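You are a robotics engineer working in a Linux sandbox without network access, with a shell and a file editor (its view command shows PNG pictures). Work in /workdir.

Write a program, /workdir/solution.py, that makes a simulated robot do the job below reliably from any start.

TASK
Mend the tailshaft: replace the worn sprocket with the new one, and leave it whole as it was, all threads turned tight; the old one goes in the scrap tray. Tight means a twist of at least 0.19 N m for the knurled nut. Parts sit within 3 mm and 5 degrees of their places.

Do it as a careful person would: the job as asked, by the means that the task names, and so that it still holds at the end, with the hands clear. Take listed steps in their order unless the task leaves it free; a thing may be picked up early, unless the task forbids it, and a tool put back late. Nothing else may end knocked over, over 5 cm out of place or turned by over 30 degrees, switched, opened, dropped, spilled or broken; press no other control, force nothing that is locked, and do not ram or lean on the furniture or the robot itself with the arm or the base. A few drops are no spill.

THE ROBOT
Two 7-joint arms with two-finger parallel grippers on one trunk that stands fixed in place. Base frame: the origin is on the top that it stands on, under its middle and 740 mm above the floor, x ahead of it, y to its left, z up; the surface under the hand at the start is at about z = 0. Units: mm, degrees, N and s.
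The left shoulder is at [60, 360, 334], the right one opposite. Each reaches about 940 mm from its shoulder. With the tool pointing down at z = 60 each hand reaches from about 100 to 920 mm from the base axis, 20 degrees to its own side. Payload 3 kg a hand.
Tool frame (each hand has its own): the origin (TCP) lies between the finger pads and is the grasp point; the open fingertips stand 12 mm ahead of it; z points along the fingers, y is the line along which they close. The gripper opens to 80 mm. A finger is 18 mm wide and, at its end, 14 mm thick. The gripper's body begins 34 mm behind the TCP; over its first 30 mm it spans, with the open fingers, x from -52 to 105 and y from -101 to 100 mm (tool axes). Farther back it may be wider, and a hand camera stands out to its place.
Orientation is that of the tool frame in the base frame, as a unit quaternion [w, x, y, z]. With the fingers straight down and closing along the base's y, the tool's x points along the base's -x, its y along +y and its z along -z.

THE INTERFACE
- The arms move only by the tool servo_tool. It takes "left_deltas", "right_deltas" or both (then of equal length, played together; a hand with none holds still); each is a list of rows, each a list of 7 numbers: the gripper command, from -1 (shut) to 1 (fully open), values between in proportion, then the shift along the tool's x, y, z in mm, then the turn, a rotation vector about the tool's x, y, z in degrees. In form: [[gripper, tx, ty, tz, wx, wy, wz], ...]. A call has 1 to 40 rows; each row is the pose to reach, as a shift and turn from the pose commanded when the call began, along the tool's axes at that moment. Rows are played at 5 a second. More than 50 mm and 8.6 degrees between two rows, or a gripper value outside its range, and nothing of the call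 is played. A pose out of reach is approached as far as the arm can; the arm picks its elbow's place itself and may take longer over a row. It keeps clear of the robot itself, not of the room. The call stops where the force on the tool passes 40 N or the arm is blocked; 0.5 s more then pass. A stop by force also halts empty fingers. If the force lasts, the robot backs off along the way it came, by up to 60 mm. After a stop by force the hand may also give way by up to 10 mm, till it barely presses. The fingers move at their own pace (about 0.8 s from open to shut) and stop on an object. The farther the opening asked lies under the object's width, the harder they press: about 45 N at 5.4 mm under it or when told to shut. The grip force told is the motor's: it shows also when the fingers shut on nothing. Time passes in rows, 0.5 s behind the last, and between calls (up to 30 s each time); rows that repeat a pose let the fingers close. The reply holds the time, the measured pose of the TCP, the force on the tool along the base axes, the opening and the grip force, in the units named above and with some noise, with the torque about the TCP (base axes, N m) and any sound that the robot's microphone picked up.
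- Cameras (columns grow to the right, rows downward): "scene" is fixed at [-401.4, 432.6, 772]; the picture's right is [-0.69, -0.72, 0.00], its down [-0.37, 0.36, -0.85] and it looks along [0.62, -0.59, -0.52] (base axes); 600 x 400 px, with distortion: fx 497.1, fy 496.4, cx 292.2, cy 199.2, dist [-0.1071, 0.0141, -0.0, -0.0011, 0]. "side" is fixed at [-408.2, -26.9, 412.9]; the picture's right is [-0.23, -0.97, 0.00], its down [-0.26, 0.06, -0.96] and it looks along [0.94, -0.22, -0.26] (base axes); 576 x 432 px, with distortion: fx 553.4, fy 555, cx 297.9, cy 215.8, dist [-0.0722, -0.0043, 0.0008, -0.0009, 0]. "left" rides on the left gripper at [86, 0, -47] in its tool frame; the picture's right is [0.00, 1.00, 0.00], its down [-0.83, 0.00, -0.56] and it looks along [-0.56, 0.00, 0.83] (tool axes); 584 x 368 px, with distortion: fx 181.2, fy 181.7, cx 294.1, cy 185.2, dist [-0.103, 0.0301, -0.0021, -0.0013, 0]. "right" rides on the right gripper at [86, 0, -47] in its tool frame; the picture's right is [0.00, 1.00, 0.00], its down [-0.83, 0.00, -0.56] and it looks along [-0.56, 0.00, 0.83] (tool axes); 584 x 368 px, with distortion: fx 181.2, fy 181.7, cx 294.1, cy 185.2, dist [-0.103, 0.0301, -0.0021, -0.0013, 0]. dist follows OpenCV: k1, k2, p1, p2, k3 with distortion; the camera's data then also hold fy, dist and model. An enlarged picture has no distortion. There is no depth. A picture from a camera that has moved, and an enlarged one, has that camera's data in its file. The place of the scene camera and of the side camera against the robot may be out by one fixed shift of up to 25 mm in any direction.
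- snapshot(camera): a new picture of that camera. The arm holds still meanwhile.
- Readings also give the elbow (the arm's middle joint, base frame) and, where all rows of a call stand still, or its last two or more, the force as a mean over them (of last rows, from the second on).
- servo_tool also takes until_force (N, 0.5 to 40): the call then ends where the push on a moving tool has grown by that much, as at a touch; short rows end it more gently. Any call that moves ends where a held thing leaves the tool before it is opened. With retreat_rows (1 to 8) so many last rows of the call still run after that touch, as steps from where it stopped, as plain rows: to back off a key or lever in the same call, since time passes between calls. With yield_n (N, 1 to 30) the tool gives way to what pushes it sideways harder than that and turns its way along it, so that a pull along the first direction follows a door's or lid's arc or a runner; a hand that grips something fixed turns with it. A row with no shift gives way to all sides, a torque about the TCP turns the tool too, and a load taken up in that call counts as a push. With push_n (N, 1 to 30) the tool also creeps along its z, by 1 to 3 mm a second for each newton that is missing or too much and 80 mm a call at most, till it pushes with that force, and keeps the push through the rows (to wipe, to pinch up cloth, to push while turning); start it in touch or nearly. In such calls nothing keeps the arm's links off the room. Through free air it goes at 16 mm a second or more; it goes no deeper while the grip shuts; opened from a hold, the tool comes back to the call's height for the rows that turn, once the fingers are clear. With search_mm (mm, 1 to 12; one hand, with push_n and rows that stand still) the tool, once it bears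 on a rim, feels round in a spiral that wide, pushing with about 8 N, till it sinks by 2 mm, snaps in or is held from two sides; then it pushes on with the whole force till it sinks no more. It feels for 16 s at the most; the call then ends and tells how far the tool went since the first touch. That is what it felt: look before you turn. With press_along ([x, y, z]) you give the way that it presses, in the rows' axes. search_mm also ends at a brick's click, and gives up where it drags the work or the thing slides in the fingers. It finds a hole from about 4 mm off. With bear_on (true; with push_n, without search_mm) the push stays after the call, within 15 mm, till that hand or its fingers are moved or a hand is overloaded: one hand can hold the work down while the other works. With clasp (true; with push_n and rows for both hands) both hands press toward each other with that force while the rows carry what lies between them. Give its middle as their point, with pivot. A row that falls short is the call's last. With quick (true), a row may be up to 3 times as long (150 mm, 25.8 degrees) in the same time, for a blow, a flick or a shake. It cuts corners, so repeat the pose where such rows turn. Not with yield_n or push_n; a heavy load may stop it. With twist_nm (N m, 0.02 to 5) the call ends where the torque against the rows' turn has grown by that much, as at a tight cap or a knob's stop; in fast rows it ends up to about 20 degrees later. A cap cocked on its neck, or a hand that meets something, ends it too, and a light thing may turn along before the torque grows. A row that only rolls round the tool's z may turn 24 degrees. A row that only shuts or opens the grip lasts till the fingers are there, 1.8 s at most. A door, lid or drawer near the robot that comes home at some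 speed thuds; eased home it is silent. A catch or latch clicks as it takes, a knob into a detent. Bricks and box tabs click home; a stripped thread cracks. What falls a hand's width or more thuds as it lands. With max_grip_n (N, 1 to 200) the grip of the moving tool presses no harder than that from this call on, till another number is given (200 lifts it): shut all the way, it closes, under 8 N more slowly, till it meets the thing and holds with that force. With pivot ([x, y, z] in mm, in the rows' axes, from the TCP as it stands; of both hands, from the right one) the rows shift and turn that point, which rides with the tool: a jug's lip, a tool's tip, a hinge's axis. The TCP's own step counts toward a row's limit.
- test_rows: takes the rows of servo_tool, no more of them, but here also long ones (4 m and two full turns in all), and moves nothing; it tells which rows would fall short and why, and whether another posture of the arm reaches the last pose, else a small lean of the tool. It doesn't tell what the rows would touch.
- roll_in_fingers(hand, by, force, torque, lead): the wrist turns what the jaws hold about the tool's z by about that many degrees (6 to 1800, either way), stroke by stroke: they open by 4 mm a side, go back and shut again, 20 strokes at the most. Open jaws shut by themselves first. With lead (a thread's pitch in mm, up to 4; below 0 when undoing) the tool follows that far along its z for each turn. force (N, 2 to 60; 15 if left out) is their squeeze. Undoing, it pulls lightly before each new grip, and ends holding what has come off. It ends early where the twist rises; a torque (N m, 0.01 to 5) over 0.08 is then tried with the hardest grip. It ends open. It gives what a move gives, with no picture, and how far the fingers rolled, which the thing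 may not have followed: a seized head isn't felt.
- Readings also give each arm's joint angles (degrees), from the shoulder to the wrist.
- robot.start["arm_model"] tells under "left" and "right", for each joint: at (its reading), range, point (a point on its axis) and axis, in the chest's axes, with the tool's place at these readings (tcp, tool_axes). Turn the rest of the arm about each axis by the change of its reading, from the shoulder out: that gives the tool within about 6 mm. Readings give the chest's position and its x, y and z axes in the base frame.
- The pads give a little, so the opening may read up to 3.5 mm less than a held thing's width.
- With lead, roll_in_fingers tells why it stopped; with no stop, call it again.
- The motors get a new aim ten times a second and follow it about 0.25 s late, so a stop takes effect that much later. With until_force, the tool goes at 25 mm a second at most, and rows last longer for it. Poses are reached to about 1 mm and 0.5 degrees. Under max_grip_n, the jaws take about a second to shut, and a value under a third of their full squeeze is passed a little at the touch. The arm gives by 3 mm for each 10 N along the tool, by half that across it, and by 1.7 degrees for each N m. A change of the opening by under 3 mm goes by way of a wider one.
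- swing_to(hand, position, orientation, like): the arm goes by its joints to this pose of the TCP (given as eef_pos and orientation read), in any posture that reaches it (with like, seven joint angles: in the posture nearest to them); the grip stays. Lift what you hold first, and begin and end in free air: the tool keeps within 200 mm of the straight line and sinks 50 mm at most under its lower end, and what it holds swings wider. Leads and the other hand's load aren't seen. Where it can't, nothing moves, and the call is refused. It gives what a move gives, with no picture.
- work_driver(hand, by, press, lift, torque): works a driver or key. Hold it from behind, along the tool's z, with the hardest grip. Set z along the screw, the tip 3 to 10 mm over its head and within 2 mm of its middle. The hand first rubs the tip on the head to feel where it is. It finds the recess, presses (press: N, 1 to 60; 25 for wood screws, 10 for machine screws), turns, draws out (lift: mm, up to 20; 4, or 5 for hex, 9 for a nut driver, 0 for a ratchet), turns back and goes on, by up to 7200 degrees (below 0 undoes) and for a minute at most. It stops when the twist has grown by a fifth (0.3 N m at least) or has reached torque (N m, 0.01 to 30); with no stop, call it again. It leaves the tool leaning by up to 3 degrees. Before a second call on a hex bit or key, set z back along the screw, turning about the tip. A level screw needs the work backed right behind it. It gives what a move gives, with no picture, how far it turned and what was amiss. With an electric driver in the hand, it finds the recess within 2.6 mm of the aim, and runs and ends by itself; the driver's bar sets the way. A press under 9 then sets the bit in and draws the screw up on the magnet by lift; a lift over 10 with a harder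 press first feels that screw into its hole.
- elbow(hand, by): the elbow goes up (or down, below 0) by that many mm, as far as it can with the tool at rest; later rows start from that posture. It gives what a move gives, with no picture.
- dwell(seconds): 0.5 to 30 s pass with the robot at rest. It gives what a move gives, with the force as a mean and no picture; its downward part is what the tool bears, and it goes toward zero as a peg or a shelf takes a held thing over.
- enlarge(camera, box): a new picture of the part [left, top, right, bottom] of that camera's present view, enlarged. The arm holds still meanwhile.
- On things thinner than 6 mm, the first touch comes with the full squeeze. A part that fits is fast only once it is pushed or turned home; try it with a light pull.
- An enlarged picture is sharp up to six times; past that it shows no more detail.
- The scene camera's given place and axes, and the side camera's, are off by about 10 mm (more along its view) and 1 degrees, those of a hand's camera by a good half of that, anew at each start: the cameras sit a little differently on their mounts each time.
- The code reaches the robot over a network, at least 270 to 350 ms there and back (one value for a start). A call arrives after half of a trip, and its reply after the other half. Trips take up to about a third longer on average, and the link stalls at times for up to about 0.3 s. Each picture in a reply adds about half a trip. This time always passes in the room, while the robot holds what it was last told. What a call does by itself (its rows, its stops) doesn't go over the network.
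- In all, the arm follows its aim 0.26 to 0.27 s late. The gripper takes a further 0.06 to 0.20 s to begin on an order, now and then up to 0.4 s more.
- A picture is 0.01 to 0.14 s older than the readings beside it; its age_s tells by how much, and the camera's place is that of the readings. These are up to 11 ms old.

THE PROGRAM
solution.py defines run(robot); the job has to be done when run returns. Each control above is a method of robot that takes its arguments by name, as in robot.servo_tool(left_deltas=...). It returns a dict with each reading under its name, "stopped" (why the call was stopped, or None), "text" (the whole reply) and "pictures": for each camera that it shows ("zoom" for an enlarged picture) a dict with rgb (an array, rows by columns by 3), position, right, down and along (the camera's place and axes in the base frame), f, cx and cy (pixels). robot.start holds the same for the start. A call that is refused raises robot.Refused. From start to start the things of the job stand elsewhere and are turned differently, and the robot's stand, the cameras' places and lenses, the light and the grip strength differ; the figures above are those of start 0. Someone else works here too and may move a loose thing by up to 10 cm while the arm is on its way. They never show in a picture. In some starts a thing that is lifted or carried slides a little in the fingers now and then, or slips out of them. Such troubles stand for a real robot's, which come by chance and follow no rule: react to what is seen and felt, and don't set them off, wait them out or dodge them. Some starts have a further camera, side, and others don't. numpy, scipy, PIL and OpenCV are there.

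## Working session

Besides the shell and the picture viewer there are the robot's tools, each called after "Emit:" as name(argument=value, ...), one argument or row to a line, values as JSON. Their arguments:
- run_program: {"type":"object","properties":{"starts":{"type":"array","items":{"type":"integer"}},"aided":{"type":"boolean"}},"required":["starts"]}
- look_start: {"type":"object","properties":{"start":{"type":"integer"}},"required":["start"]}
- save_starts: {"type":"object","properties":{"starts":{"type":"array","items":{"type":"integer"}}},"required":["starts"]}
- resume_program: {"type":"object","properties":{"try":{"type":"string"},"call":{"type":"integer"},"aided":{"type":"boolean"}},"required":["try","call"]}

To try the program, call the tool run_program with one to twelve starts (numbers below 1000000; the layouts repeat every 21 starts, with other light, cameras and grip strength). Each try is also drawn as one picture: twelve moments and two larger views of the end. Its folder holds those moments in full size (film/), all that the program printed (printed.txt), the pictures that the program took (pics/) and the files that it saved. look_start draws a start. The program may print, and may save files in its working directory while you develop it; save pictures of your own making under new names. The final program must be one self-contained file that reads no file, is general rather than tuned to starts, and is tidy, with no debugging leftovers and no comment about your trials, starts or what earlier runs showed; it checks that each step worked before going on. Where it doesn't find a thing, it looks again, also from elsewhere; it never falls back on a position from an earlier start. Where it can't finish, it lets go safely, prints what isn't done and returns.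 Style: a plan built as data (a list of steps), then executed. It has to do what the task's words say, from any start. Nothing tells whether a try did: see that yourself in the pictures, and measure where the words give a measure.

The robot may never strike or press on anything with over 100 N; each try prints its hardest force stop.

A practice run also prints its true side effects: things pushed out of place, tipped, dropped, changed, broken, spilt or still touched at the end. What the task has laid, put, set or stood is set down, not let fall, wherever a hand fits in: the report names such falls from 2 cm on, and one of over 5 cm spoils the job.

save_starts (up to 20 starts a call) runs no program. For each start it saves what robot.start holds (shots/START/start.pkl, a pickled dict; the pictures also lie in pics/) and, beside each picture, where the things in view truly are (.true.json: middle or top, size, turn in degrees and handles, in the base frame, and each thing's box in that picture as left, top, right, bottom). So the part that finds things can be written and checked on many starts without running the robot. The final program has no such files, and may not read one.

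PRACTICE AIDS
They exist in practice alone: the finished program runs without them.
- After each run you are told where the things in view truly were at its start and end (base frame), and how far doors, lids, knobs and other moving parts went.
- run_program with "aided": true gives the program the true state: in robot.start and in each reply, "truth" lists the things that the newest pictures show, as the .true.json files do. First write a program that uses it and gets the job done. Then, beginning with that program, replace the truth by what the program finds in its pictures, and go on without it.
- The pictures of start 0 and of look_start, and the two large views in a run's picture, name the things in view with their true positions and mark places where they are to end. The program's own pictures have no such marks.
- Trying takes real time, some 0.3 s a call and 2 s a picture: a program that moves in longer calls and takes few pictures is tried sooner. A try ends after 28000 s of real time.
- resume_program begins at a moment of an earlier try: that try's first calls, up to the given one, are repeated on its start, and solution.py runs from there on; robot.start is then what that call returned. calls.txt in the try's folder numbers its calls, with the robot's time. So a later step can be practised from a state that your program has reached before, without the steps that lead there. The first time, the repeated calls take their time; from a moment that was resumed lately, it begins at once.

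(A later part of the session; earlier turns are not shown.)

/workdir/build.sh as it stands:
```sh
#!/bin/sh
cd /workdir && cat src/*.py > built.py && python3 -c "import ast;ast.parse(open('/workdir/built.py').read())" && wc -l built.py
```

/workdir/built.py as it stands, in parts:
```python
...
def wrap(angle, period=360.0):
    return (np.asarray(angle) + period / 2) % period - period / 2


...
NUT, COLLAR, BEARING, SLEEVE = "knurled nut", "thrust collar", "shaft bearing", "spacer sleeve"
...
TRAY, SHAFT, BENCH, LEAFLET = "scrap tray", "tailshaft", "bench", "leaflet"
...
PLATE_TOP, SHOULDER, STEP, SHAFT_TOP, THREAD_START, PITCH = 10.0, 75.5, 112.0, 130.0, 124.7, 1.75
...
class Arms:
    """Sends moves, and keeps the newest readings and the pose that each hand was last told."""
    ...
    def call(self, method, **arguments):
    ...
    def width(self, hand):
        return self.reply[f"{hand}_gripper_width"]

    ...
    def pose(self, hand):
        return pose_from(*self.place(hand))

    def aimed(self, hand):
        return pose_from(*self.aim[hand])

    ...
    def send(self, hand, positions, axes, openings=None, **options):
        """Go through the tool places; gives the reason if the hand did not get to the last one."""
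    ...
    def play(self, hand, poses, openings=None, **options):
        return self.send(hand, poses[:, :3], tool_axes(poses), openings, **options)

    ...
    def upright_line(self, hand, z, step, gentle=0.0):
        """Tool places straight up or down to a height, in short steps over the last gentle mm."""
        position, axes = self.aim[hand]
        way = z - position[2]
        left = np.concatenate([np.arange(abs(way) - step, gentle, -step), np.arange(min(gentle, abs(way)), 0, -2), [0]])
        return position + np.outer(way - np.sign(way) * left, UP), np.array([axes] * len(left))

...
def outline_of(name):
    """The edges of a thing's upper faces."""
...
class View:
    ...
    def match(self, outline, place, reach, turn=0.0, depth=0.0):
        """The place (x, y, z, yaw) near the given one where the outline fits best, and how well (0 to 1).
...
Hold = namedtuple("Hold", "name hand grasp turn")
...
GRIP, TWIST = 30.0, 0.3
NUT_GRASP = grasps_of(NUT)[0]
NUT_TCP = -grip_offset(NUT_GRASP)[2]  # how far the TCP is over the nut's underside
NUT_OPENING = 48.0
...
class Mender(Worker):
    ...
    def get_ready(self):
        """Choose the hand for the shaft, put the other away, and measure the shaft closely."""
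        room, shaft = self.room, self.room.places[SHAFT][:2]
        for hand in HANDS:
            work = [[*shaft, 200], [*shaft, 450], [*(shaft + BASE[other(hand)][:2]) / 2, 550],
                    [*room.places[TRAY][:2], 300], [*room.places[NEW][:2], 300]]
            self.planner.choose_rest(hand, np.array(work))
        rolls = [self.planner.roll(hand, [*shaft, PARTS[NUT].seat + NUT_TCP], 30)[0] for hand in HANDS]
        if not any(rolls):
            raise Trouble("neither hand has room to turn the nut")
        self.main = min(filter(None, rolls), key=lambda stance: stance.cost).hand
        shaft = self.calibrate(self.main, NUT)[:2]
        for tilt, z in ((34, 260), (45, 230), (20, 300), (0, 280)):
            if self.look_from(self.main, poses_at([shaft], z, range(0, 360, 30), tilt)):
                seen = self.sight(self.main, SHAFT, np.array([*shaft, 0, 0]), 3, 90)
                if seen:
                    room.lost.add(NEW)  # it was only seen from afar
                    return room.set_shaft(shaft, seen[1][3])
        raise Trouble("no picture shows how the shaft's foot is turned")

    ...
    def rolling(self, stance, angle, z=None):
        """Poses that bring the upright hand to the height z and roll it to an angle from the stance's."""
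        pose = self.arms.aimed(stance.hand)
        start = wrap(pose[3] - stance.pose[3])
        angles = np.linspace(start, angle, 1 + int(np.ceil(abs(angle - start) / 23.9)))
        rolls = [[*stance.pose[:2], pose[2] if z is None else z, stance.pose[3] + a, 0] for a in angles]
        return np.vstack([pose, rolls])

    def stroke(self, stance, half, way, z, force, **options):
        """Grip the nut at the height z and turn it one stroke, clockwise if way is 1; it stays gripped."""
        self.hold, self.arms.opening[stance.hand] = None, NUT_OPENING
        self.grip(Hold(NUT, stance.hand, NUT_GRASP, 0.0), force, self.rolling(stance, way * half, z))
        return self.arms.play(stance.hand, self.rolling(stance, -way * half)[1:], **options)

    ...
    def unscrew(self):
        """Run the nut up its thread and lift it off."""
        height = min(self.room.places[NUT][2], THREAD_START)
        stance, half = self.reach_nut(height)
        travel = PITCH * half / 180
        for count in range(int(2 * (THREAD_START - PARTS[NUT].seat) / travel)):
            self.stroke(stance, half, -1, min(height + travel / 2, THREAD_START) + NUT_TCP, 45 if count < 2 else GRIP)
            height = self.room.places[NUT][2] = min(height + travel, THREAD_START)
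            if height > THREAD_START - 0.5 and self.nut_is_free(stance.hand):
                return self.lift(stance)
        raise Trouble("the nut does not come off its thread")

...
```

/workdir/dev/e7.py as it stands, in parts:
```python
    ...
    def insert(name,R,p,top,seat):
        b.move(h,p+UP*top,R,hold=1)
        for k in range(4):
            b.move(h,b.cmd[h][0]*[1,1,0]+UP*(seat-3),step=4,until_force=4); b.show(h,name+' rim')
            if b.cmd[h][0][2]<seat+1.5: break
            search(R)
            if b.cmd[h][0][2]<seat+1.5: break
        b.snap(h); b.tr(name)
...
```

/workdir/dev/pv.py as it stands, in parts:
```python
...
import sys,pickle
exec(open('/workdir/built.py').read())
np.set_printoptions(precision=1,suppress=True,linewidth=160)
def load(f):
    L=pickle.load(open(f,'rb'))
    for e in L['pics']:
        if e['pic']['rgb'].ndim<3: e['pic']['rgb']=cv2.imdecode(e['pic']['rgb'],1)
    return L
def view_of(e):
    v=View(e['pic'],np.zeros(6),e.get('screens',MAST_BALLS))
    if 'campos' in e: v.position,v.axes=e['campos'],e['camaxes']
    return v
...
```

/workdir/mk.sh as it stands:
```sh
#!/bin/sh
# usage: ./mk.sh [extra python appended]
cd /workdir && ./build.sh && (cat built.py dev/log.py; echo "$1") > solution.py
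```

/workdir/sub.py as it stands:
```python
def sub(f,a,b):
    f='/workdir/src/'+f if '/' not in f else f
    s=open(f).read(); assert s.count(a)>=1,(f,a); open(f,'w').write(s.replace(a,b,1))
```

```bash
cd /workdir; grep -H "match tailshaft" runs/02[6-9]*/log.txt runs/030*/log.txt | sed 's/runs.//; s/.log.txt//; s/true.*yaw/yaw/' | awk '{print}' | sed 's/from \[[^]]*\]//' | sort -t q -k2 | awk '{$1=$1};1' | head -70 | cut -c1-130
```

```text
030_start44: 42.3 match tailshaft -> [151.1 -129.2 0.0 -44.6] q 0.33 yaw -45.0 tilt 0
027_start25: 41.0 match tailshaft -> [220.1 -200.9 0.0 -45.1] q 0.38 yaw -45.0 tilt 0
026_start25: 41.4 match tailshaft -> [222.6 -199.1 0.0 -45.0] q 0.42 yaw -45.0 tilt 0
029_start56: 50.5 match tailshaft -> [222.8 202.8 0.0 45.2] q 0.44 yaw -135.0 tilt 0
027_start35: 53.1 match tailshaft -> [223.0 202.0 0.0 44.6] q 0.45 yaw -135.0 tilt 0
028_start41: 38.1 match tailshaft -> [223.9 -201.1 0.0 -44.6] q 0.47 yaw -45.0 tilt 0
029_start44: 42.4 match tailshaft -> [153.0 -132.2 0.0 -44.8] q 0.47 yaw -45.0 tilt 0
027_start32: 40.0 match tailshaft -> [222.4 199.6 0.0 44.8] q 0.48 yaw -135.0 tilt 0
030_start53: 38.5 match tailshaft -> [222.1 202.1 0.0 45.3] q 0.48 yaw -135.0 tilt 0
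026_start22: 40.1 match tailshaft -> [215.5 0.1 0.0 -89.3] q 0.48 yaw -90.0 tilt 0
026_start33: 49.8 match tailshaft -> [164.3 -48.7 0.0 90.4] q 0.48 yaw -90.0 tilt 0
027_start38: 39.6 match tailshaft -> [224.2 202.1 0.0 45.2] q 0.51 yaw -135.0 tilt 0
026_start21: 41.5 match tailshaft -> [224.4 -202.5 0.0 -44.8] q 0.51 yaw -45.0 tilt 0
027_start31: 40.0 match tailshaft -> [222.3 -203.0 0.0 -44.8] q 0.51 yaw -45.0 tilt 0
030_start52: 39.1 match tailshaft -> [223.5 -201.0 0.0 -44.9] q 0.51 yaw -45.0 tilt 0
030_start57: 39.1 match tailshaft -> [223.3 -201.7 -0.0 -45.5] q 0.51 yaw -45.0 tilt 0
030_start58: 38.6 match tailshaft -> [222.3 -200.0 0.0 -44.8] q 0.51 yaw -45.0 tilt 0
029_start51: 47.4 match tailshaft -> [129.0 7.6 0.0 45.0] q 0.51 yaw 45.0 tilt 0
030_start55: 38.2 match tailshaft -> [128.6 11.4 0.0 45.2] q 0.51 yaw 45.0 tilt 0
027_start27: 38.3 match tailshaft -> [221.8 -201.7 0.0 -45.0] q 0.52 yaw -45.0 tilt 0
030_start46: 38.4 match tailshaft -> [224.7 -203.2 0.0 -44.8] q 0.52 yaw -45.0 tilt 0
030_start48: 39.0 match tailshaft -> [223.7 -200.3 0.0 -44.4] q 0.52 yaw -45.0 tilt 0
030_start62: 39.9 match tailshaft -> [221.5 -201.7 0.0 -45.4] q 0.52 yaw -45.0 tilt 0
028_start43: 45.9 match tailshaft -> [216.2 -1.1 0.0 90.0] q 0.52 yaw -90.0 tilt 0
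028_start47: 38.8 match tailshaft -> [215.9 -101.1 0.0 90.1] q 0.53 yaw -90.0 tilt 0
027_start23: 43.0 match tailshaft -> [152.0 -129.8 0.0 -44.7] q 0.54 yaw -45.0 tilt 0
029_start50: 46.0 match tailshaft -> [217.1 0.9 0.0 90.3] q 0.54 yaw -90.0 tilt 0
029_start54: 39.5 match tailshaft -> [163.6 -50.6 0.0 -90.1] q 0.54 yaw -90.0 tilt 0
026_start15: 39.9 match tailshaft -> [222.6 -200.1 0.0 -45.3] q 0.55 yaw -45.0 tilt 0
027_start36: 38.5 match tailshaft -> [222.2 -201.8 0.0 -44.6] q 0.55 yaw -45.0 tilt 0
026_start19: 40.8 match tailshaft -> [215.6 -50.0 -0.0 90.0] q 0.55 yaw -90.0 tilt 0
026_start29: 39.9 match tailshaft -> [216.8 1.8 0.0 -90.1] q 0.55 yaw -90.0 tilt 0
030_start61: 41.3 match tailshaft -> [215.6 -50.2 0.0 90.0] q 0.55 yaw -90.0 tilt 0
028_start36: 38.0 match tailshaft -> [223.7 -201.5 0.0 -44.7] q 0.56 yaw -45.0 tilt 0
029_start45: 38.4 match tailshaft -> [223.0 -201.6 0.0 -44.8] q 0.56 yaw -45.0 tilt 0
026_start26: 37.9 match tailshaft -> [216.4 -99.1 0.0 89.9] q 0.56 yaw -90.0 tilt 0
026_start30: 47.1 match tailshaft -> [131.6 11.6 0.0 44.9] q 0.57 yaw 45.0 tilt 0
027_start37: 39.8 match tailshaft -> [223.4 -201.4 0.0 -44.5] q 0.58 yaw -45.0 tilt 0
030_start42: 40.6 match tailshaft -> [222.3 -201.3 0.0 -44.8] q 0.58 yaw -45.0 tilt 0
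028_start49: 40.4 match tailshaft -> [214.9 100.5 0.0 90.1] q 0.59 yaw -90.0 tilt 0
030_start59: 44.8 match tailshaft -> [224.4 201.4 0.0 45.1] q 0.61 yaw -135.0 tilt 0
026_start24: 40.1 match tailshaft -> [224.1 -202.0 0.0 -45.0] q 0.61 yaw -45.0 tilt 0
026_start28: 41.3 match tailshaft -> [215.0 102.5 -0.0 89.6] q 0.62 yaw -90.0 tilt 0
027_start39: 40.9 match tailshaft -> [215.2 101.3 0.0 90.2] q 0.63 yaw -90.0 tilt 0
028_start60: 41.1 match tailshaft -> [213.9 100.7 -0.0 -90.0] q 0.63 yaw -90.0 tilt 0
027_start34: 52.1 match tailshaft -> [130.4 11.8 0.0 45.2] q 0.65 yaw 45.0 tilt 0
026_start39: 40.4 match tailshaft -> [215.1 101.5 0.0 90.1] q 0.66 yaw -90.0 tilt 0
027_start40: 40.9 match tailshaft -> [214.9 -50.1 0.0 90.2] q 0.67 yaw -90.0 tilt 0
```

```bash
cd /workdir; cat > /tmp/t.py <<'E'
import sys,glob; sys.argv=sys.argv[:1]
exec(open('/workdir/dev/pv.py').read())
R=[]
for f in sorted(glob.glob('runs/02[6-9]*/log.pkl')+glob.glob('runs/030*/log.pkl')):
    L=pickle.load(open(f,'rb'))
    for e in L['pics']:
        if e['matches'] and e['matches'][0][0]==SHAFT:
            e['pic']['rgb']=cv2.imdecode(e['pic']['rgb'],1); n,p0,p,q,a=e['matches'][0]; v=view_of(e)
            row=[q,wrap(p[3],45)]
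            for reach in (1.5,):
                p2,q2=v.match(outline_of(n),p0,reach,*a[1:]); row+=[q2,wrap(p2[3],45)]
            R.append(row)
R=np.array(R); np.set_printoptions(precision=2); print(np.sort(R[:,0])[:8],np.sort(R[:,2])[:8],np.median(R,0),np.abs(R[:,[1,3]]).max(0),R[:,[1,3]].std(0))
E
python3 /tmp/t.py
```

```text
[0.33 0.38 0.42 0.44 0.45 0.47 0.47 0.48] [0.47 0.47 0.48 0.48 0.49 0.5  0.5  0.5 ] [0.53 0.14 0.54 0.07] [0.65 0.61] [0.25 0.26]
```

```bash
cd /workdir; python3 - <<'E'
import sys; sys.path.insert(0,'/workdir')
from sub import sub
sub('80_job.py','np.array([*shaft, 0, 0]), 3, 90)','np.array([*shaft, 0, 0]), 1.5, 90)')
E
./build.sh; sed -n 60,72p runs/030_start46/calls.txt | cut -c1-200
cat built.py > solution.py; cat >> solution.py <<'E'


def run(robot):
    np.set_printoptions(precision=1, suppress=True)
    a = Arms(robot); h = "left"; a.opening[h] = 48
    def show(tag):
        r = a.reply
        print(tag, r["t"], a.pose(h), "w", a.width(h), "F", r[h + "_wrist_force"], "T", r[h + "_wrist_torque"], (r["stopped"] or "")[:60], [l for l in r["text"].split("\n") if "sound" in l or "heard" in l])
    def truth():
        r = a.call("snapshot", camera="scene")
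        print("   ", [(x["centre"], x["yaw"], x.get("tilt")) for x in r["truth"] if x["name"] == NUT], [k for k in r["truth"] if "turn" in str(k)][:1])
    def roll(frm, to, z0, z1):
        n = 1 + int(np.ceil(abs(to - frm) / 23.9))
        return np.array([[222.2, -202.2, z, az, 0] for az, z in zip(np.linspace(frm, to, n), np.linspace(z0, z1, n))])
    show("start"); truth(); az = 120
    for k in range(6):
        p = roll(az, 36, 138.3, 138.3); a.opening[h] = 48
        a.play(h, np.vstack([p, p[-1:]]), [48] * len(p) + [0], max_grip_n=30); show("grip")
        a.play(h, roll(36, 204, 138.3, 139.9)); az = 204; show("stroke"); truth()
        a.send(h, *a.upright_line(h, 144, 10), until_force=4); show("pull"); truth()
        if a.pose(h)[2] > 142.5:
            break
        a.send(h, *a.upright_line(h, 138.3, 10), until_force=20)
E
```

```text
1858 built.py
60 146.3 s servo_tool
61 148.6 s servo_tool
62 148.9 s enlarge
63 150.6 s swing_to
64 150.9 s test_rows
65 152.7 s servo_tool
66 154.5 s servo_tool
67 157.6 s servo_tool
68 160.3 s servo_tool
69 161.5 s servo_tool
70 162.6 s servo_tool
71 167.3 s servo_tool
72 170.5 s servo_tool
```

Emit:
resume_program(
  try="030_start46",
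  call=66,
  aided=true,
)

```text
start 46: the program crashed; ended at 173 s after 14 calls; force stops 1, the hardest at 40 N; side effects: ts nut is still touched; picture: runs/031_start46/film.png
truly, at the start (base frame, mm): guide disc middle [223.0, -202.0, 32.0], turned -45.0 degrees; new sprocket middle [172.0, -96.0, 14.0], turned 105.0 degrees; guide disc middle [223.0, -202.0, 72.0], turned -45.0 degrees; spacer sleeve middle [223.0, -202.0, 86.0], turned -45.0 degrees; shaft bearing middle [223.0, -202.0, 100.0], turned -45.0 degrees; thrust collar middle [223.0, -202.0, 110.0], turned -45.0 degrees; knurled nut middle [223.0, -202.0, 122.0], turned -45.0 degrees; worn sprocket middle [223.0, -202.0, 52.0], turned -45.0 degrees; scrap tray top [383.0, -404.0, 4.0], turned -74.0 degrees; leaflet middle [474.0, -113.0, 133.0], turned -56.0 degrees; scrap tray middle [383.0, -404.0, 15.0], turned -74.0 degrees
truly, at the end (base frame, mm): guide disc middle [223.0, -202.0, 32.0], turned -45.0 degrees; new sprocket middle [172.0, -96.0, 14.0], turned 105.0 degrees; guide disc middle [223.0, -202.0, 72.0], turned -45.0 degrees; spacer sleeve middle [223.0, -202.0, 86.0], turned -45.0 degrees; shaft bearing middle [223.0, -202.0, 100.0], turned -45.0 degrees; thrust collar middle [223.0, -202.0, 110.0], turned -45.0 degrees; knurled nut middle [223.0, -202.0, 133.0], turned -35.0 degrees; worn sprocket middle [223.0, -202.0, 52.0], turned -45.0 degrees; scrap tray top [383.0, -404.0, 4.0], turned -74.0 degrees; leaflet middle [474.0, -113.0, 133.0], turned -56.0 degrees; scrap tray middle [383.0, -404.0, 15.0], turned -74.0 degrees
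start 154.5 [ 222.3 -202.3  138.4  119.8    0.3] w 48.1 F [0.1, -0.7, -0.1] T [0.0, -0.03, 0.02]  []
    [([223.0, -202.0, 133.0], -36.0, 0)] []
grip 158.0 [ 221.9 -201.9  138.2   36.     0. ] w 34.8 F [-0.4, 0.6, 0.4] T [0.03, 0.02, 0.01]  []
stroke 160.7 [ 221.8 -202.   139.2 -156.3   -0.1] w 35.5 F [0.3, 3.6, 0.8] T [0.07, -0.02, -0.28]  []
    [([223.0, -202.0, 133.0], -34.0, 0)] []
pull 162.3 [ 221.8 -202.   139.2 -156.3   -0.1] w 35.5 F [0.5, -0.5, 0.3] T [0.02, 0.04, -0.04] stopped in row 1 (left hand): the force on the tool changed  []
    [([223.0, -202.0, 133.0], -34.0, 0)] []
grip 167.7 [ 222.1 -202.1  138.4   36.     0.1] w 34.9 F [0.4, 0.0, 0.0] T [0.0, 0.01, -0.02]  []
stroke 169.3 [ 222.1 -202.7  138.1   68.7   -0.4] w 34.8 F [0.0, -0.7, 0.9] T [-0.01, -0.02, 0.04] stopped in row 4 (left hand): the force on the tool passed i []
    [([223.0, -202.0, 133.0], -34.0, 0)] []
pull 170.9 [ 222.1 -202.7  138.2   68.5   -0.3] w 34.8 F [-0.2, 0.5, 0.7] T [0.06, 0.0, 0.04] stopped in row 1 (left hand): the force on the tool changed  []
    [([223.0, -202.0, 133.0], -35.0, 0)] []
Traceback (most recent call last):
  File "solution.py", line 1876, in run
    a.play(h, np.vstack([p, p[-1:]]), [48] * len(p) + [0], max_grip_n=30); show("grip")
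    ~~~~~~^^^^^^^^^^^^^^^^^^^^^^^^^^^^^^^^^^^^^^^^^^^^^^^^^^^^^^^^^^^^^^^
  File "solution.py", line 806, in play
    return self.send(hand, poses[:, :3], tool_axes(poses), openings, **options)
           ~~~~~~~~~^^^^^^^^^^^^^^^^^^^^^^^^^^^^^^^^^^^^^^^^^^^^^^^^^^^^^^^^^^^
  File "solution.py", line 793, in send
    reply = self.call("servo_tool", **self.rows(hand, positions, axes, openings), **options)
  File "solution.py", line 763, in call
    raise Refusal(f"{method} was refused ({refusal})") from None
<run_path>.Refusal: servo_tool was refused (row 1 steps farther than a row can; nothing moved)
```

```bash
cd /workdir; cat > dev/exp_nut.py <<'E'


def run(robot):
    np.set_printoptions(precision=1, suppress=True)
    a = Arms(robot); h = "left"; a.opening[h] = 48
    def show(tag):
        r = a.reply
        print(tag, r["t"], a.pose(h), "w", a.width(h), "F", r[h + "_wrist_force"], "T", r[h + "_wrist_torque"], (r["stopped"] or "")[-90:], [l for l in r["text"].split("\n") if "sound" in l or "heard" in l])
    def truth():
        r = a.call("snapshot", camera="scene")
        print("   ", [(x["centre"], x["yaw"], x.get("tilt")) for x in r["truth"] if x["name"] == NUT])
    def roll(to, z1=None):
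        p = a.aimed(h); frm = 120 + wrap(p[3] - 120); z1 = p[2] if z1 is None else z1
        n = 1 + int(np.ceil(abs(to - frm) / 23.9))
        return np.array([[222.2, -202.2, z, az, 0] for az, z in zip(np.linspace(frm, to, n), np.linspace(p[2], z1, n))])
    def grip(az, f=30, z=138.3):
        p = roll(az, z); a.opening[h] = 48
        a.play(h, np.vstack([p, p[-1:]]), [48] * len(p) + [0], max_grip_n=f); show("grip")
    def turn(az, z=None, **k):
        a.play(h, roll(az, z), **k); show(f"turn {az}"); truth()
    def pull(f):
        a.send(h, *a.upright_line(h, 146, 10), until_force=f); show(f"pull {f}"); truth()
        return a.pose(h)[2] > 144.5
    EXPERIMENT
E
python3 - <<'E'
s=open('/workdir/built.py').read()+open('/workdir/dev/exp_nut.py').read().replace('EXPERIMENT','''grip(120)
    if pull(4): return
    if pull(12): return
    turn(90, 138.3); turn(60); turn(120); turn(150); turn(180)
    if pull(4): return
    grip(36, 45); turn(120); turn(204)
    if pull(4): return''')
open('/workdir/solution.py','w').write(s)
E
```

```text
(no output)
```

Emit:
resume_program(
  try="030_start46",
  call=66,
  aided=true,
)

```text
start 46: the program ran to its end; ended at 182 s after 24 calls; force stops 1, the hardest at 40 N; side effects: ts nut is still touched; picture: runs/032_start46/film.png
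truly, at the start (base frame, mm): guide disc middle [223.0, -202.0, 32.0], turned -45.0 degrees; new sprocket middle [172.0, -96.0, 14.0], turned 105.0 degrees; guide disc middle [223.0, -202.0, 72.0], turned -45.0 degrees; spacer sleeve middle [223.0, -202.0, 86.0], turned -45.0 degrees; shaft bearing middle [223.0, -202.0, 100.0], turned -45.0 degrees; thrust collar middle [223.0, -202.0, 110.0], turned -45.0 degrees; knurled nut middle [223.0, -202.0, 122.0], turned -45.0 degrees; worn sprocket middle [223.0, -202.0, 52.0], turned -45.0 degrees; scrap tray top [383.0, -404.0, 4.0], turned -74.0 degrees; leaflet middle [474.0, -113.0, 133.0], turned -56.0 degrees; scrap tray middle [383.0, -404.0, 15.0], turned -74.0 degrees
truly, at the end (base frame, mm): guide disc middle [223.0, -202.0, 32.0], turned -45.0 degrees; new sprocket middle [172.0, -96.0, 14.0], turned 105.0 degrees; guide disc middle [223.0, -202.0, 72.0], turned -45.0 degrees; spacer sleeve middle [223.0, -202.0, 86.0], turned -45.0 degrees; shaft bearing middle [223.0, -202.0, 100.0], turned -45.0 degrees; thrust collar middle [223.0, -202.0, 110.0], turned -45.0 degrees; knurled nut middle [223.0, -202.0, 133.0], turned 25.0 degrees; worn sprocket middle [223.0, -202.0, 52.0], turned -45.0 degrees; scrap tray top [383.0, -404.0, 4.0], turned -74.0 degrees; leaflet middle [474.0, -113.0, 133.0], turned -56.0 degrees; scrap tray middle [383.0, -404.0, 15.0], turned -74.0 degrees
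grip 156.6 [ 222.7 -201.9  138.2  120.1   -0.2] w 35.4 F [2.3, 0.9, 0.3] T [0.02, 0.0, -0.01]  []
pull 4 157.8 [ 222.7 -201.9  138.2  120.3   -0.1] w 35.3 F [0.3, -0.5, 0.6] T [0.05, 0.01, 0.03]  as was asked; the commanded pose now lies on the row's line, as far along as the tool got []
    [([223.0, -202.0, 133.0], -36.0, 0)]
pull 12 159.7 [ 222.4 -201.8  138.2  120.1   -0.1] w 35.3 F [0.1, -0.2, 0.3] T [-0.02, 0.03, -0.01]  as was asked; the commanded pose now lies on the row's line, as far along as the tool got []
    [([222.0, -202.0, 133.0], -37.0, 0)]
turn 90 161.5 [ 222.5 -201.9  138.1   89.7   -0.2] w 35.3 F [2.9, 0.9, -0.3] T [-0.04, 0.02, -0.01]  []
    [([223.0, -202.0, 133.0], -67.0, 0)]
turn 60 163.4 [ 222.3 -201.8  138.    59.9    0.1] w 35.3 F [1.0, 3.2, 0.1] T [-0.07, -0.03, -0.02]  []
    [([223.0, -202.0, 133.0], -97.0, 0)]
turn 120 165.5 [ 222.3 -201.9  138.2  120.    -0.4] w 35.3 F [2.6, 0.4, -0.1] T [-0.02, 0.04, -0.01]  []
    [([222.0, -202.0, 133.0], -37.0, 0)]
turn 150 167.4 [ 222.4 -201.9  138.3  150.6   -0.4] w 35.3 F [4.0, 0.3, 0.4] T [-0.02, -0.03, 0.02]  []
    [([222.0, -202.0, 133.0], -7.0, 0)]
turn 180 169.2 [ 222.5 -201.8  138.3 -179.4   -0.3] w 35.3 F [2.8, -0.1, 0.8] T [-0.01, -0.04, 0.01]  []
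    [([222.0, -202.0, 133.0], 23.0, 0)]
pull 4 171.1 [ 222.2 -201.7  141.3 -179.4   -0.3] w 35.3 F [-0.6, 0.5, -1.2] T [-0.02, -0.01, -0.03]  as was asked; the commanded pose now lies on the row's line, as far along as the tool got []
    [([222.0, -202.0, 136.0], 23.0, 2)]
grip 175.7 [ 222.4 -201.7  138.1   36.3   -0.1] w 34.3 F [0.8, 0.3, 0.4] T [-0.04, 0.05, 0.01]  []
turn 120 177.3 [ 222.5 -202.2  137.6   68.9   -0.4] w 34.3 F [0.1, 0.2, 0.2] T [0.02, 0.02, -0.07] at 40 N (the readings are from after the stop); the commanded pose is now the measured one []
    [([223.0, -202.0, 133.0], 25.0, 0)]
turn 204 180.0 [ 221.6 -202.2  137.9 -156.2   -0.1] w 35.6 F [-0.7, -1.5, 0.0] T [0.0, -0.03, -0.07]  []
    [([223.0, -202.0, 133.0], 25.0, 0)]
pull 4 181.7 [ 221.6 -202.2  137.9 -156.3   -0.1] w 35.4 F [-0.5, -1.0, 1.2] T [-0.09, -0.01, -0.07]  as was asked; the commanded pose now lies on the row's line, as far along as the tool got []
    [([223.0, -202.0, 133.0], 25.0, 0)]
```

```bash
cd /workdir; grep -n -A22 "def roll" src/40_plan.py; python3 - <<'E'
s=open('/workdir/built.py').read()+open('/workdir/dev/exp_nut.py').read().replace('EXPERIMENT','''for back, on in ((10, 30), (20, 20), (30, 10), (30, 30), (45, 20), (60, 10), (60, 30), (84, 84)):
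        print("==", back, on); grip(120); truth(); a.play(h, roll(120 - back)); turn(120 + on, twist_nm=0.15); pull(4)
        a.send(h, *a.upright_line(h, 138.3, 10), until_force=20)''')
open('/workdir/solution.py','w').write(s)
E
```

```text
96:    def roll(self, hand, position, rise):
97-        """The widest sweep of the upright hand about a point: a stance at its middle, and half its angle."""
98-        poses = np.array([[*position, azimuth, 0] for azimuth in range(0, 360, 15)], float)
99-        balls, stack, turns = tool_balls(50), self.room.stack(), np.arange(0, 85, 6.0)
100-        found = self.stances(hand, poses, rise, balls, stack)
101-        if not found:
102-            return None, 0
103-        poses, q = np.array([s.pose for s in found]), np.array([s.joints for s in found])
104-        line = raised(poses[:, None], np.linspace(rise, 0, 3))
105-        q, worst = follow(hand, q, line[..., :3], tool_axes(line))[:, -1], 0
106-        for way in (1, -1):
107-            arc = poses[:, None] + np.multiply.outer(way * turns, [0, 0, 0, 1, 0])
108-            path = follow(hand, np.nan_to_num(q), arc[..., :3], tool_axes(arc))
109-            gap = self.room.tool_gap(arc[..., :3], tool_axes(arc), balls, stack)
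110-            cost = np.where(gap > 2, self.posture_cost(hand, path), np.inf)
111-            worst = np.maximum(worst, np.maximum.accumulate(cost, 1))
112-        total = worst + 2500 / (turns + 0.1) + 0.3 * np.array([s.cost for s in found])[:, None]
113-        i, k = np.unravel_index(np.argmin(total), total.shape)
114-        return (found[i]._replace(cost=total[i, k]), turns[k]) if np.isfinite(total[i, k]) else (None, 0)
115-
116-    def choose_rest(self, hand, work):
117-        """A posture that keeps this arm far from the work points."""
118-        low, high = [-160, -25, -20, 25, -20, 20, -120], [160, 25, 20, 150, 20, 120, 60]
```

Emit:
resume_program(
  try="030_start46",
  call=66,
  aided=true,
)

```text
start 46: the program ran to its end; ended at 232 s after 64 calls; force stops 0; side effects: ts nut is still touched; picture: runs/033_start46/film.png
truly, at the start (base frame, mm): guide disc middle [223.0, -202.0, 32.0], turned -45.0 degrees; new sprocket middle [172.0, -96.0, 14.0], turned 105.0 degrees; guide disc middle [223.0, -202.0, 72.0], turned -45.0 degrees; spacer sleeve middle [223.0, -202.0, 86.0], turned -45.0 degrees; shaft bearing middle [223.0, -202.0, 100.0], turned -45.0 degrees; thrust collar middle [223.0, -202.0, 110.0], turned -45.0 degrees; knurled nut middle [223.0, -202.0, 122.0], turned -45.0 degrees; worn sprocket middle [223.0, -202.0, 52.0], turned -45.0 degrees; scrap tray top [383.0, -404.0, 4.0], turned -74.0 degrees; leaflet middle [474.0, -113.0, 133.0], turned -56.0 degrees; scrap tray middle [383.0, -404.0, 15.0], turned -74.0 degrees
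truly, at the end (base frame, mm): guide disc middle [223.0, -202.0, 32.0], turned -45.0 degrees; new sprocket middle [172.0, -96.0, 14.0], turned 105.0 degrees; guide disc middle [223.0, -202.0, 72.0], turned -45.0 degrees; spacer sleeve middle [223.0, -202.0, 86.0], turned -45.0 degrees; shaft bearing middle [223.0, -202.0, 100.0], turned -45.0 degrees; thrust collar middle [223.0, -202.0, 110.0], turned -45.0 degrees; knurled nut middle [223.0, -202.0, 133.0], turned -164.0 degrees; worn sprocket middle [223.0, -202.0, 52.0], turned -45.0 degrees; scrap tray top [383.0, -404.0, 4.0], turned -74.0 degrees; leaflet middle [474.0, -113.0, 133.0], turned -56.0 degrees; scrap tray middle [383.0, -404.0, 15.0], turned -74.0 degrees
 34.7 F [1.4, 0.6, 1.4] T [0.0, 0.01, 0.01]  []
    [([222.0, -202.0, 133.0], 24.0, 0)]
pull 4 180.1 [ 221.9 -202.   145.9  130.1   -0.2] w 34.7 F [0.0, -0.1, -0.4] T [-0.02, 0.01, 0.0]  []
    [([222.0, -202.0, 140.0], 24.0, 0)]
== 30 30
grip 184.8 [ 223.  -202.4  138.6  120.4   -0.1] w 35.2 F [2.8, -0.2, -0.6] T [-0.01, 0.0, -0.02]  []
    [([223.0, -202.0, 133.0], 24.0, 0)]
turn 150 188.3 [ 223.  -202.2  138.6  150.2   -0.3] w 35.2 F [2.5, 1.7, -0.6] T [-0.01, -0.01, -0.03]  []
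    [([222.0, -202.0, 133.0], 54.0, 0)]
pull 4 189.9 [ 222.1 -202.3  145.9  149.9   -0.2] w 35.2 F [-0.3, -0.1, -0.8] T [-0.01, 0.0, 0.01]  []
    [([221.0, -202.0, 140.0], 54.0, 0)]
== 45 20
grip 194.8 [ 222.7 -201.8  138.4  120.3   -0.1] w 35.2 F [2.8, 0.1, 0.6] T [0.03, -0.02, -0.01]  []
    [([223.0, -202.0, 133.0], 54.0, 0)]
turn 140 198.3 [ 222.6 -201.9  138.3  140.3   -0.2] w 35.2 F [-0.1, -1.1, 1.6] T [0.02, 0.03, 0.02]  []
    [([222.0, -202.0, 133.0], 74.0, 0)]
pull 4 199.9 [ 222.6 -201.9  144.9  140.3   -0.2] w 35.2 F [-0.4, -0.2, -0.5] T [0.0, -0.01, 0.02]  []
    [([223.0, -202.0, 140.0], 74.0, 0)]
== 60 10
grip 203.9 [ 222.6 -201.6  138.4  120.3   -0.1] w 34.2 F [0.9, 2.5, 2.4] T [0.14, -0.03, -0.03]  []
    [([223.0, -202.0, 133.0], 74.0, 0)]
turn 130 207.9 [ 222.2 -201.8  138.5  129.7   -0.5] w 34.2 F [4.0, 2.2, 0.6] T [-0.01, 0.0, 0.04]  []
    [([222.0, -202.0, 133.0], 84.0, 0)]
pull 4 209.4 [ 222.3 -203.   145.4  129.9   -0.4] w 34.2 F [0.9, -0.7, -0.9] T [0.01, -0.01, 0.01]  []
    [([222.0, -203.0, 140.0], 84.0, 0)]
== 60 30
grip 214.1 [ 222.8 -201.9  137.9  120.4   -0.5] w 35.2 F [2.6, -0.2, 0.0] T [0.0, 0.02, -0.01]  []
    [([223.0, -202.0, 133.0], 84.0, 0)]
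turn 150 218.1 [ 222.6 -201.9  138.   149.9   -0.4] w 35.4 F [2.7, 1.6, 0.0] T [0.05, -0.02, -0.03]  []
    [([222.0, -202.0, 133.0], 114.0, 0)]
pull 4 219.8 [ 222.  -201.6  140.4  150.    -0.3] w 35.4 F [0.3, -0.1, 0.3] T [0.01, 0.03, -0.05]  as was asked; the commanded pose now lies on the row's line, as far along as the tool got []
    [([222.0, -201.0, 135.0], 114.0, 2)]
== 84 84
grip 224.1 [ 222.7 -201.5  138.5  120.2   -0.4] w 35.4 F [3.3, 0.6, -0.2] T [0.03, 0.0, 0.0]  []
    [([223.0, -202.0, 133.0], 113.0, 0)]
turn 204 229.0 [ 222.5 -201.4  138.5 -155.5   -0.4] w 35.4 F [2.0, 0.3, 0.4] T [0.04, 0.0, 0.01]  []
    [([222.0, -202.0, 133.0], -163.0, 0)]
pull 4 230.6 [ 222.3 -201.6  146.3 -155.9   -0.3] w 35.4 F [0.1, -0.4, -1.1] T [-0.01, 0.02, 0.02]  []
    [([222.0, -202.0, 140.0], -163.0, 0)]
```

```bash
cd /workdir; python3 - <<'E'
import sys; sys.path.insert(0,'/workdir')
from sub import sub
sub('80_job.py','''    def stroke(self, stance, half, way, z, force, **options):
        """Grip the nut at the height z and turn it one stroke, clockwise if way is 1; it stays gripped."""
        self.hold, self.arms.opening[stance.hand] = None, NUT_OPENING
        self.grip(Hold(NUT, stance.hand, NUT_GRASP, 0.0), force, self.rolling(stance, way * half, z))
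''','''    def stroke(self, stance, half, way, z, force, back=0.0, **options):
        """Grip the nut at the height z, turn it back by an angle, then a stroke on: clockwise if way is 1."""
        self.hold, self.arms.opening[stance.hand] = None, NUT_OPENING
        self.grip(Hold(NUT, stance.hand, NUT_GRASP, 0.0), force, self.rolling(stance, way * (half - back), z))
        if back:
            self.arms.play(stance.hand, self.rolling(stance, way * half))
''')
sub('80_job.py','''        """Run the nut up its thread and lift it off."""
''','''        """Run the nut up its thread and lift it off. At the thread's start it may stick till turned in a little."""
''')
sub('80_job.py','''            self.stroke(stance, half, -1, min(height + travel / 2, THREAD_START) + NUT_TCP, 45 if count < 2 else GRIP)
''','''            self.stroke(stance, half, -1, min(height + travel / 2, THREAD_START) + NUT_TCP,
                        force=45 if count < 2 else GRIP, back=min(20, half) * (height == THREAD_START))
''')
E
./mk.sh "JPG=1"; awk 'length>120' built.py
```

```text
1861 built.py
```

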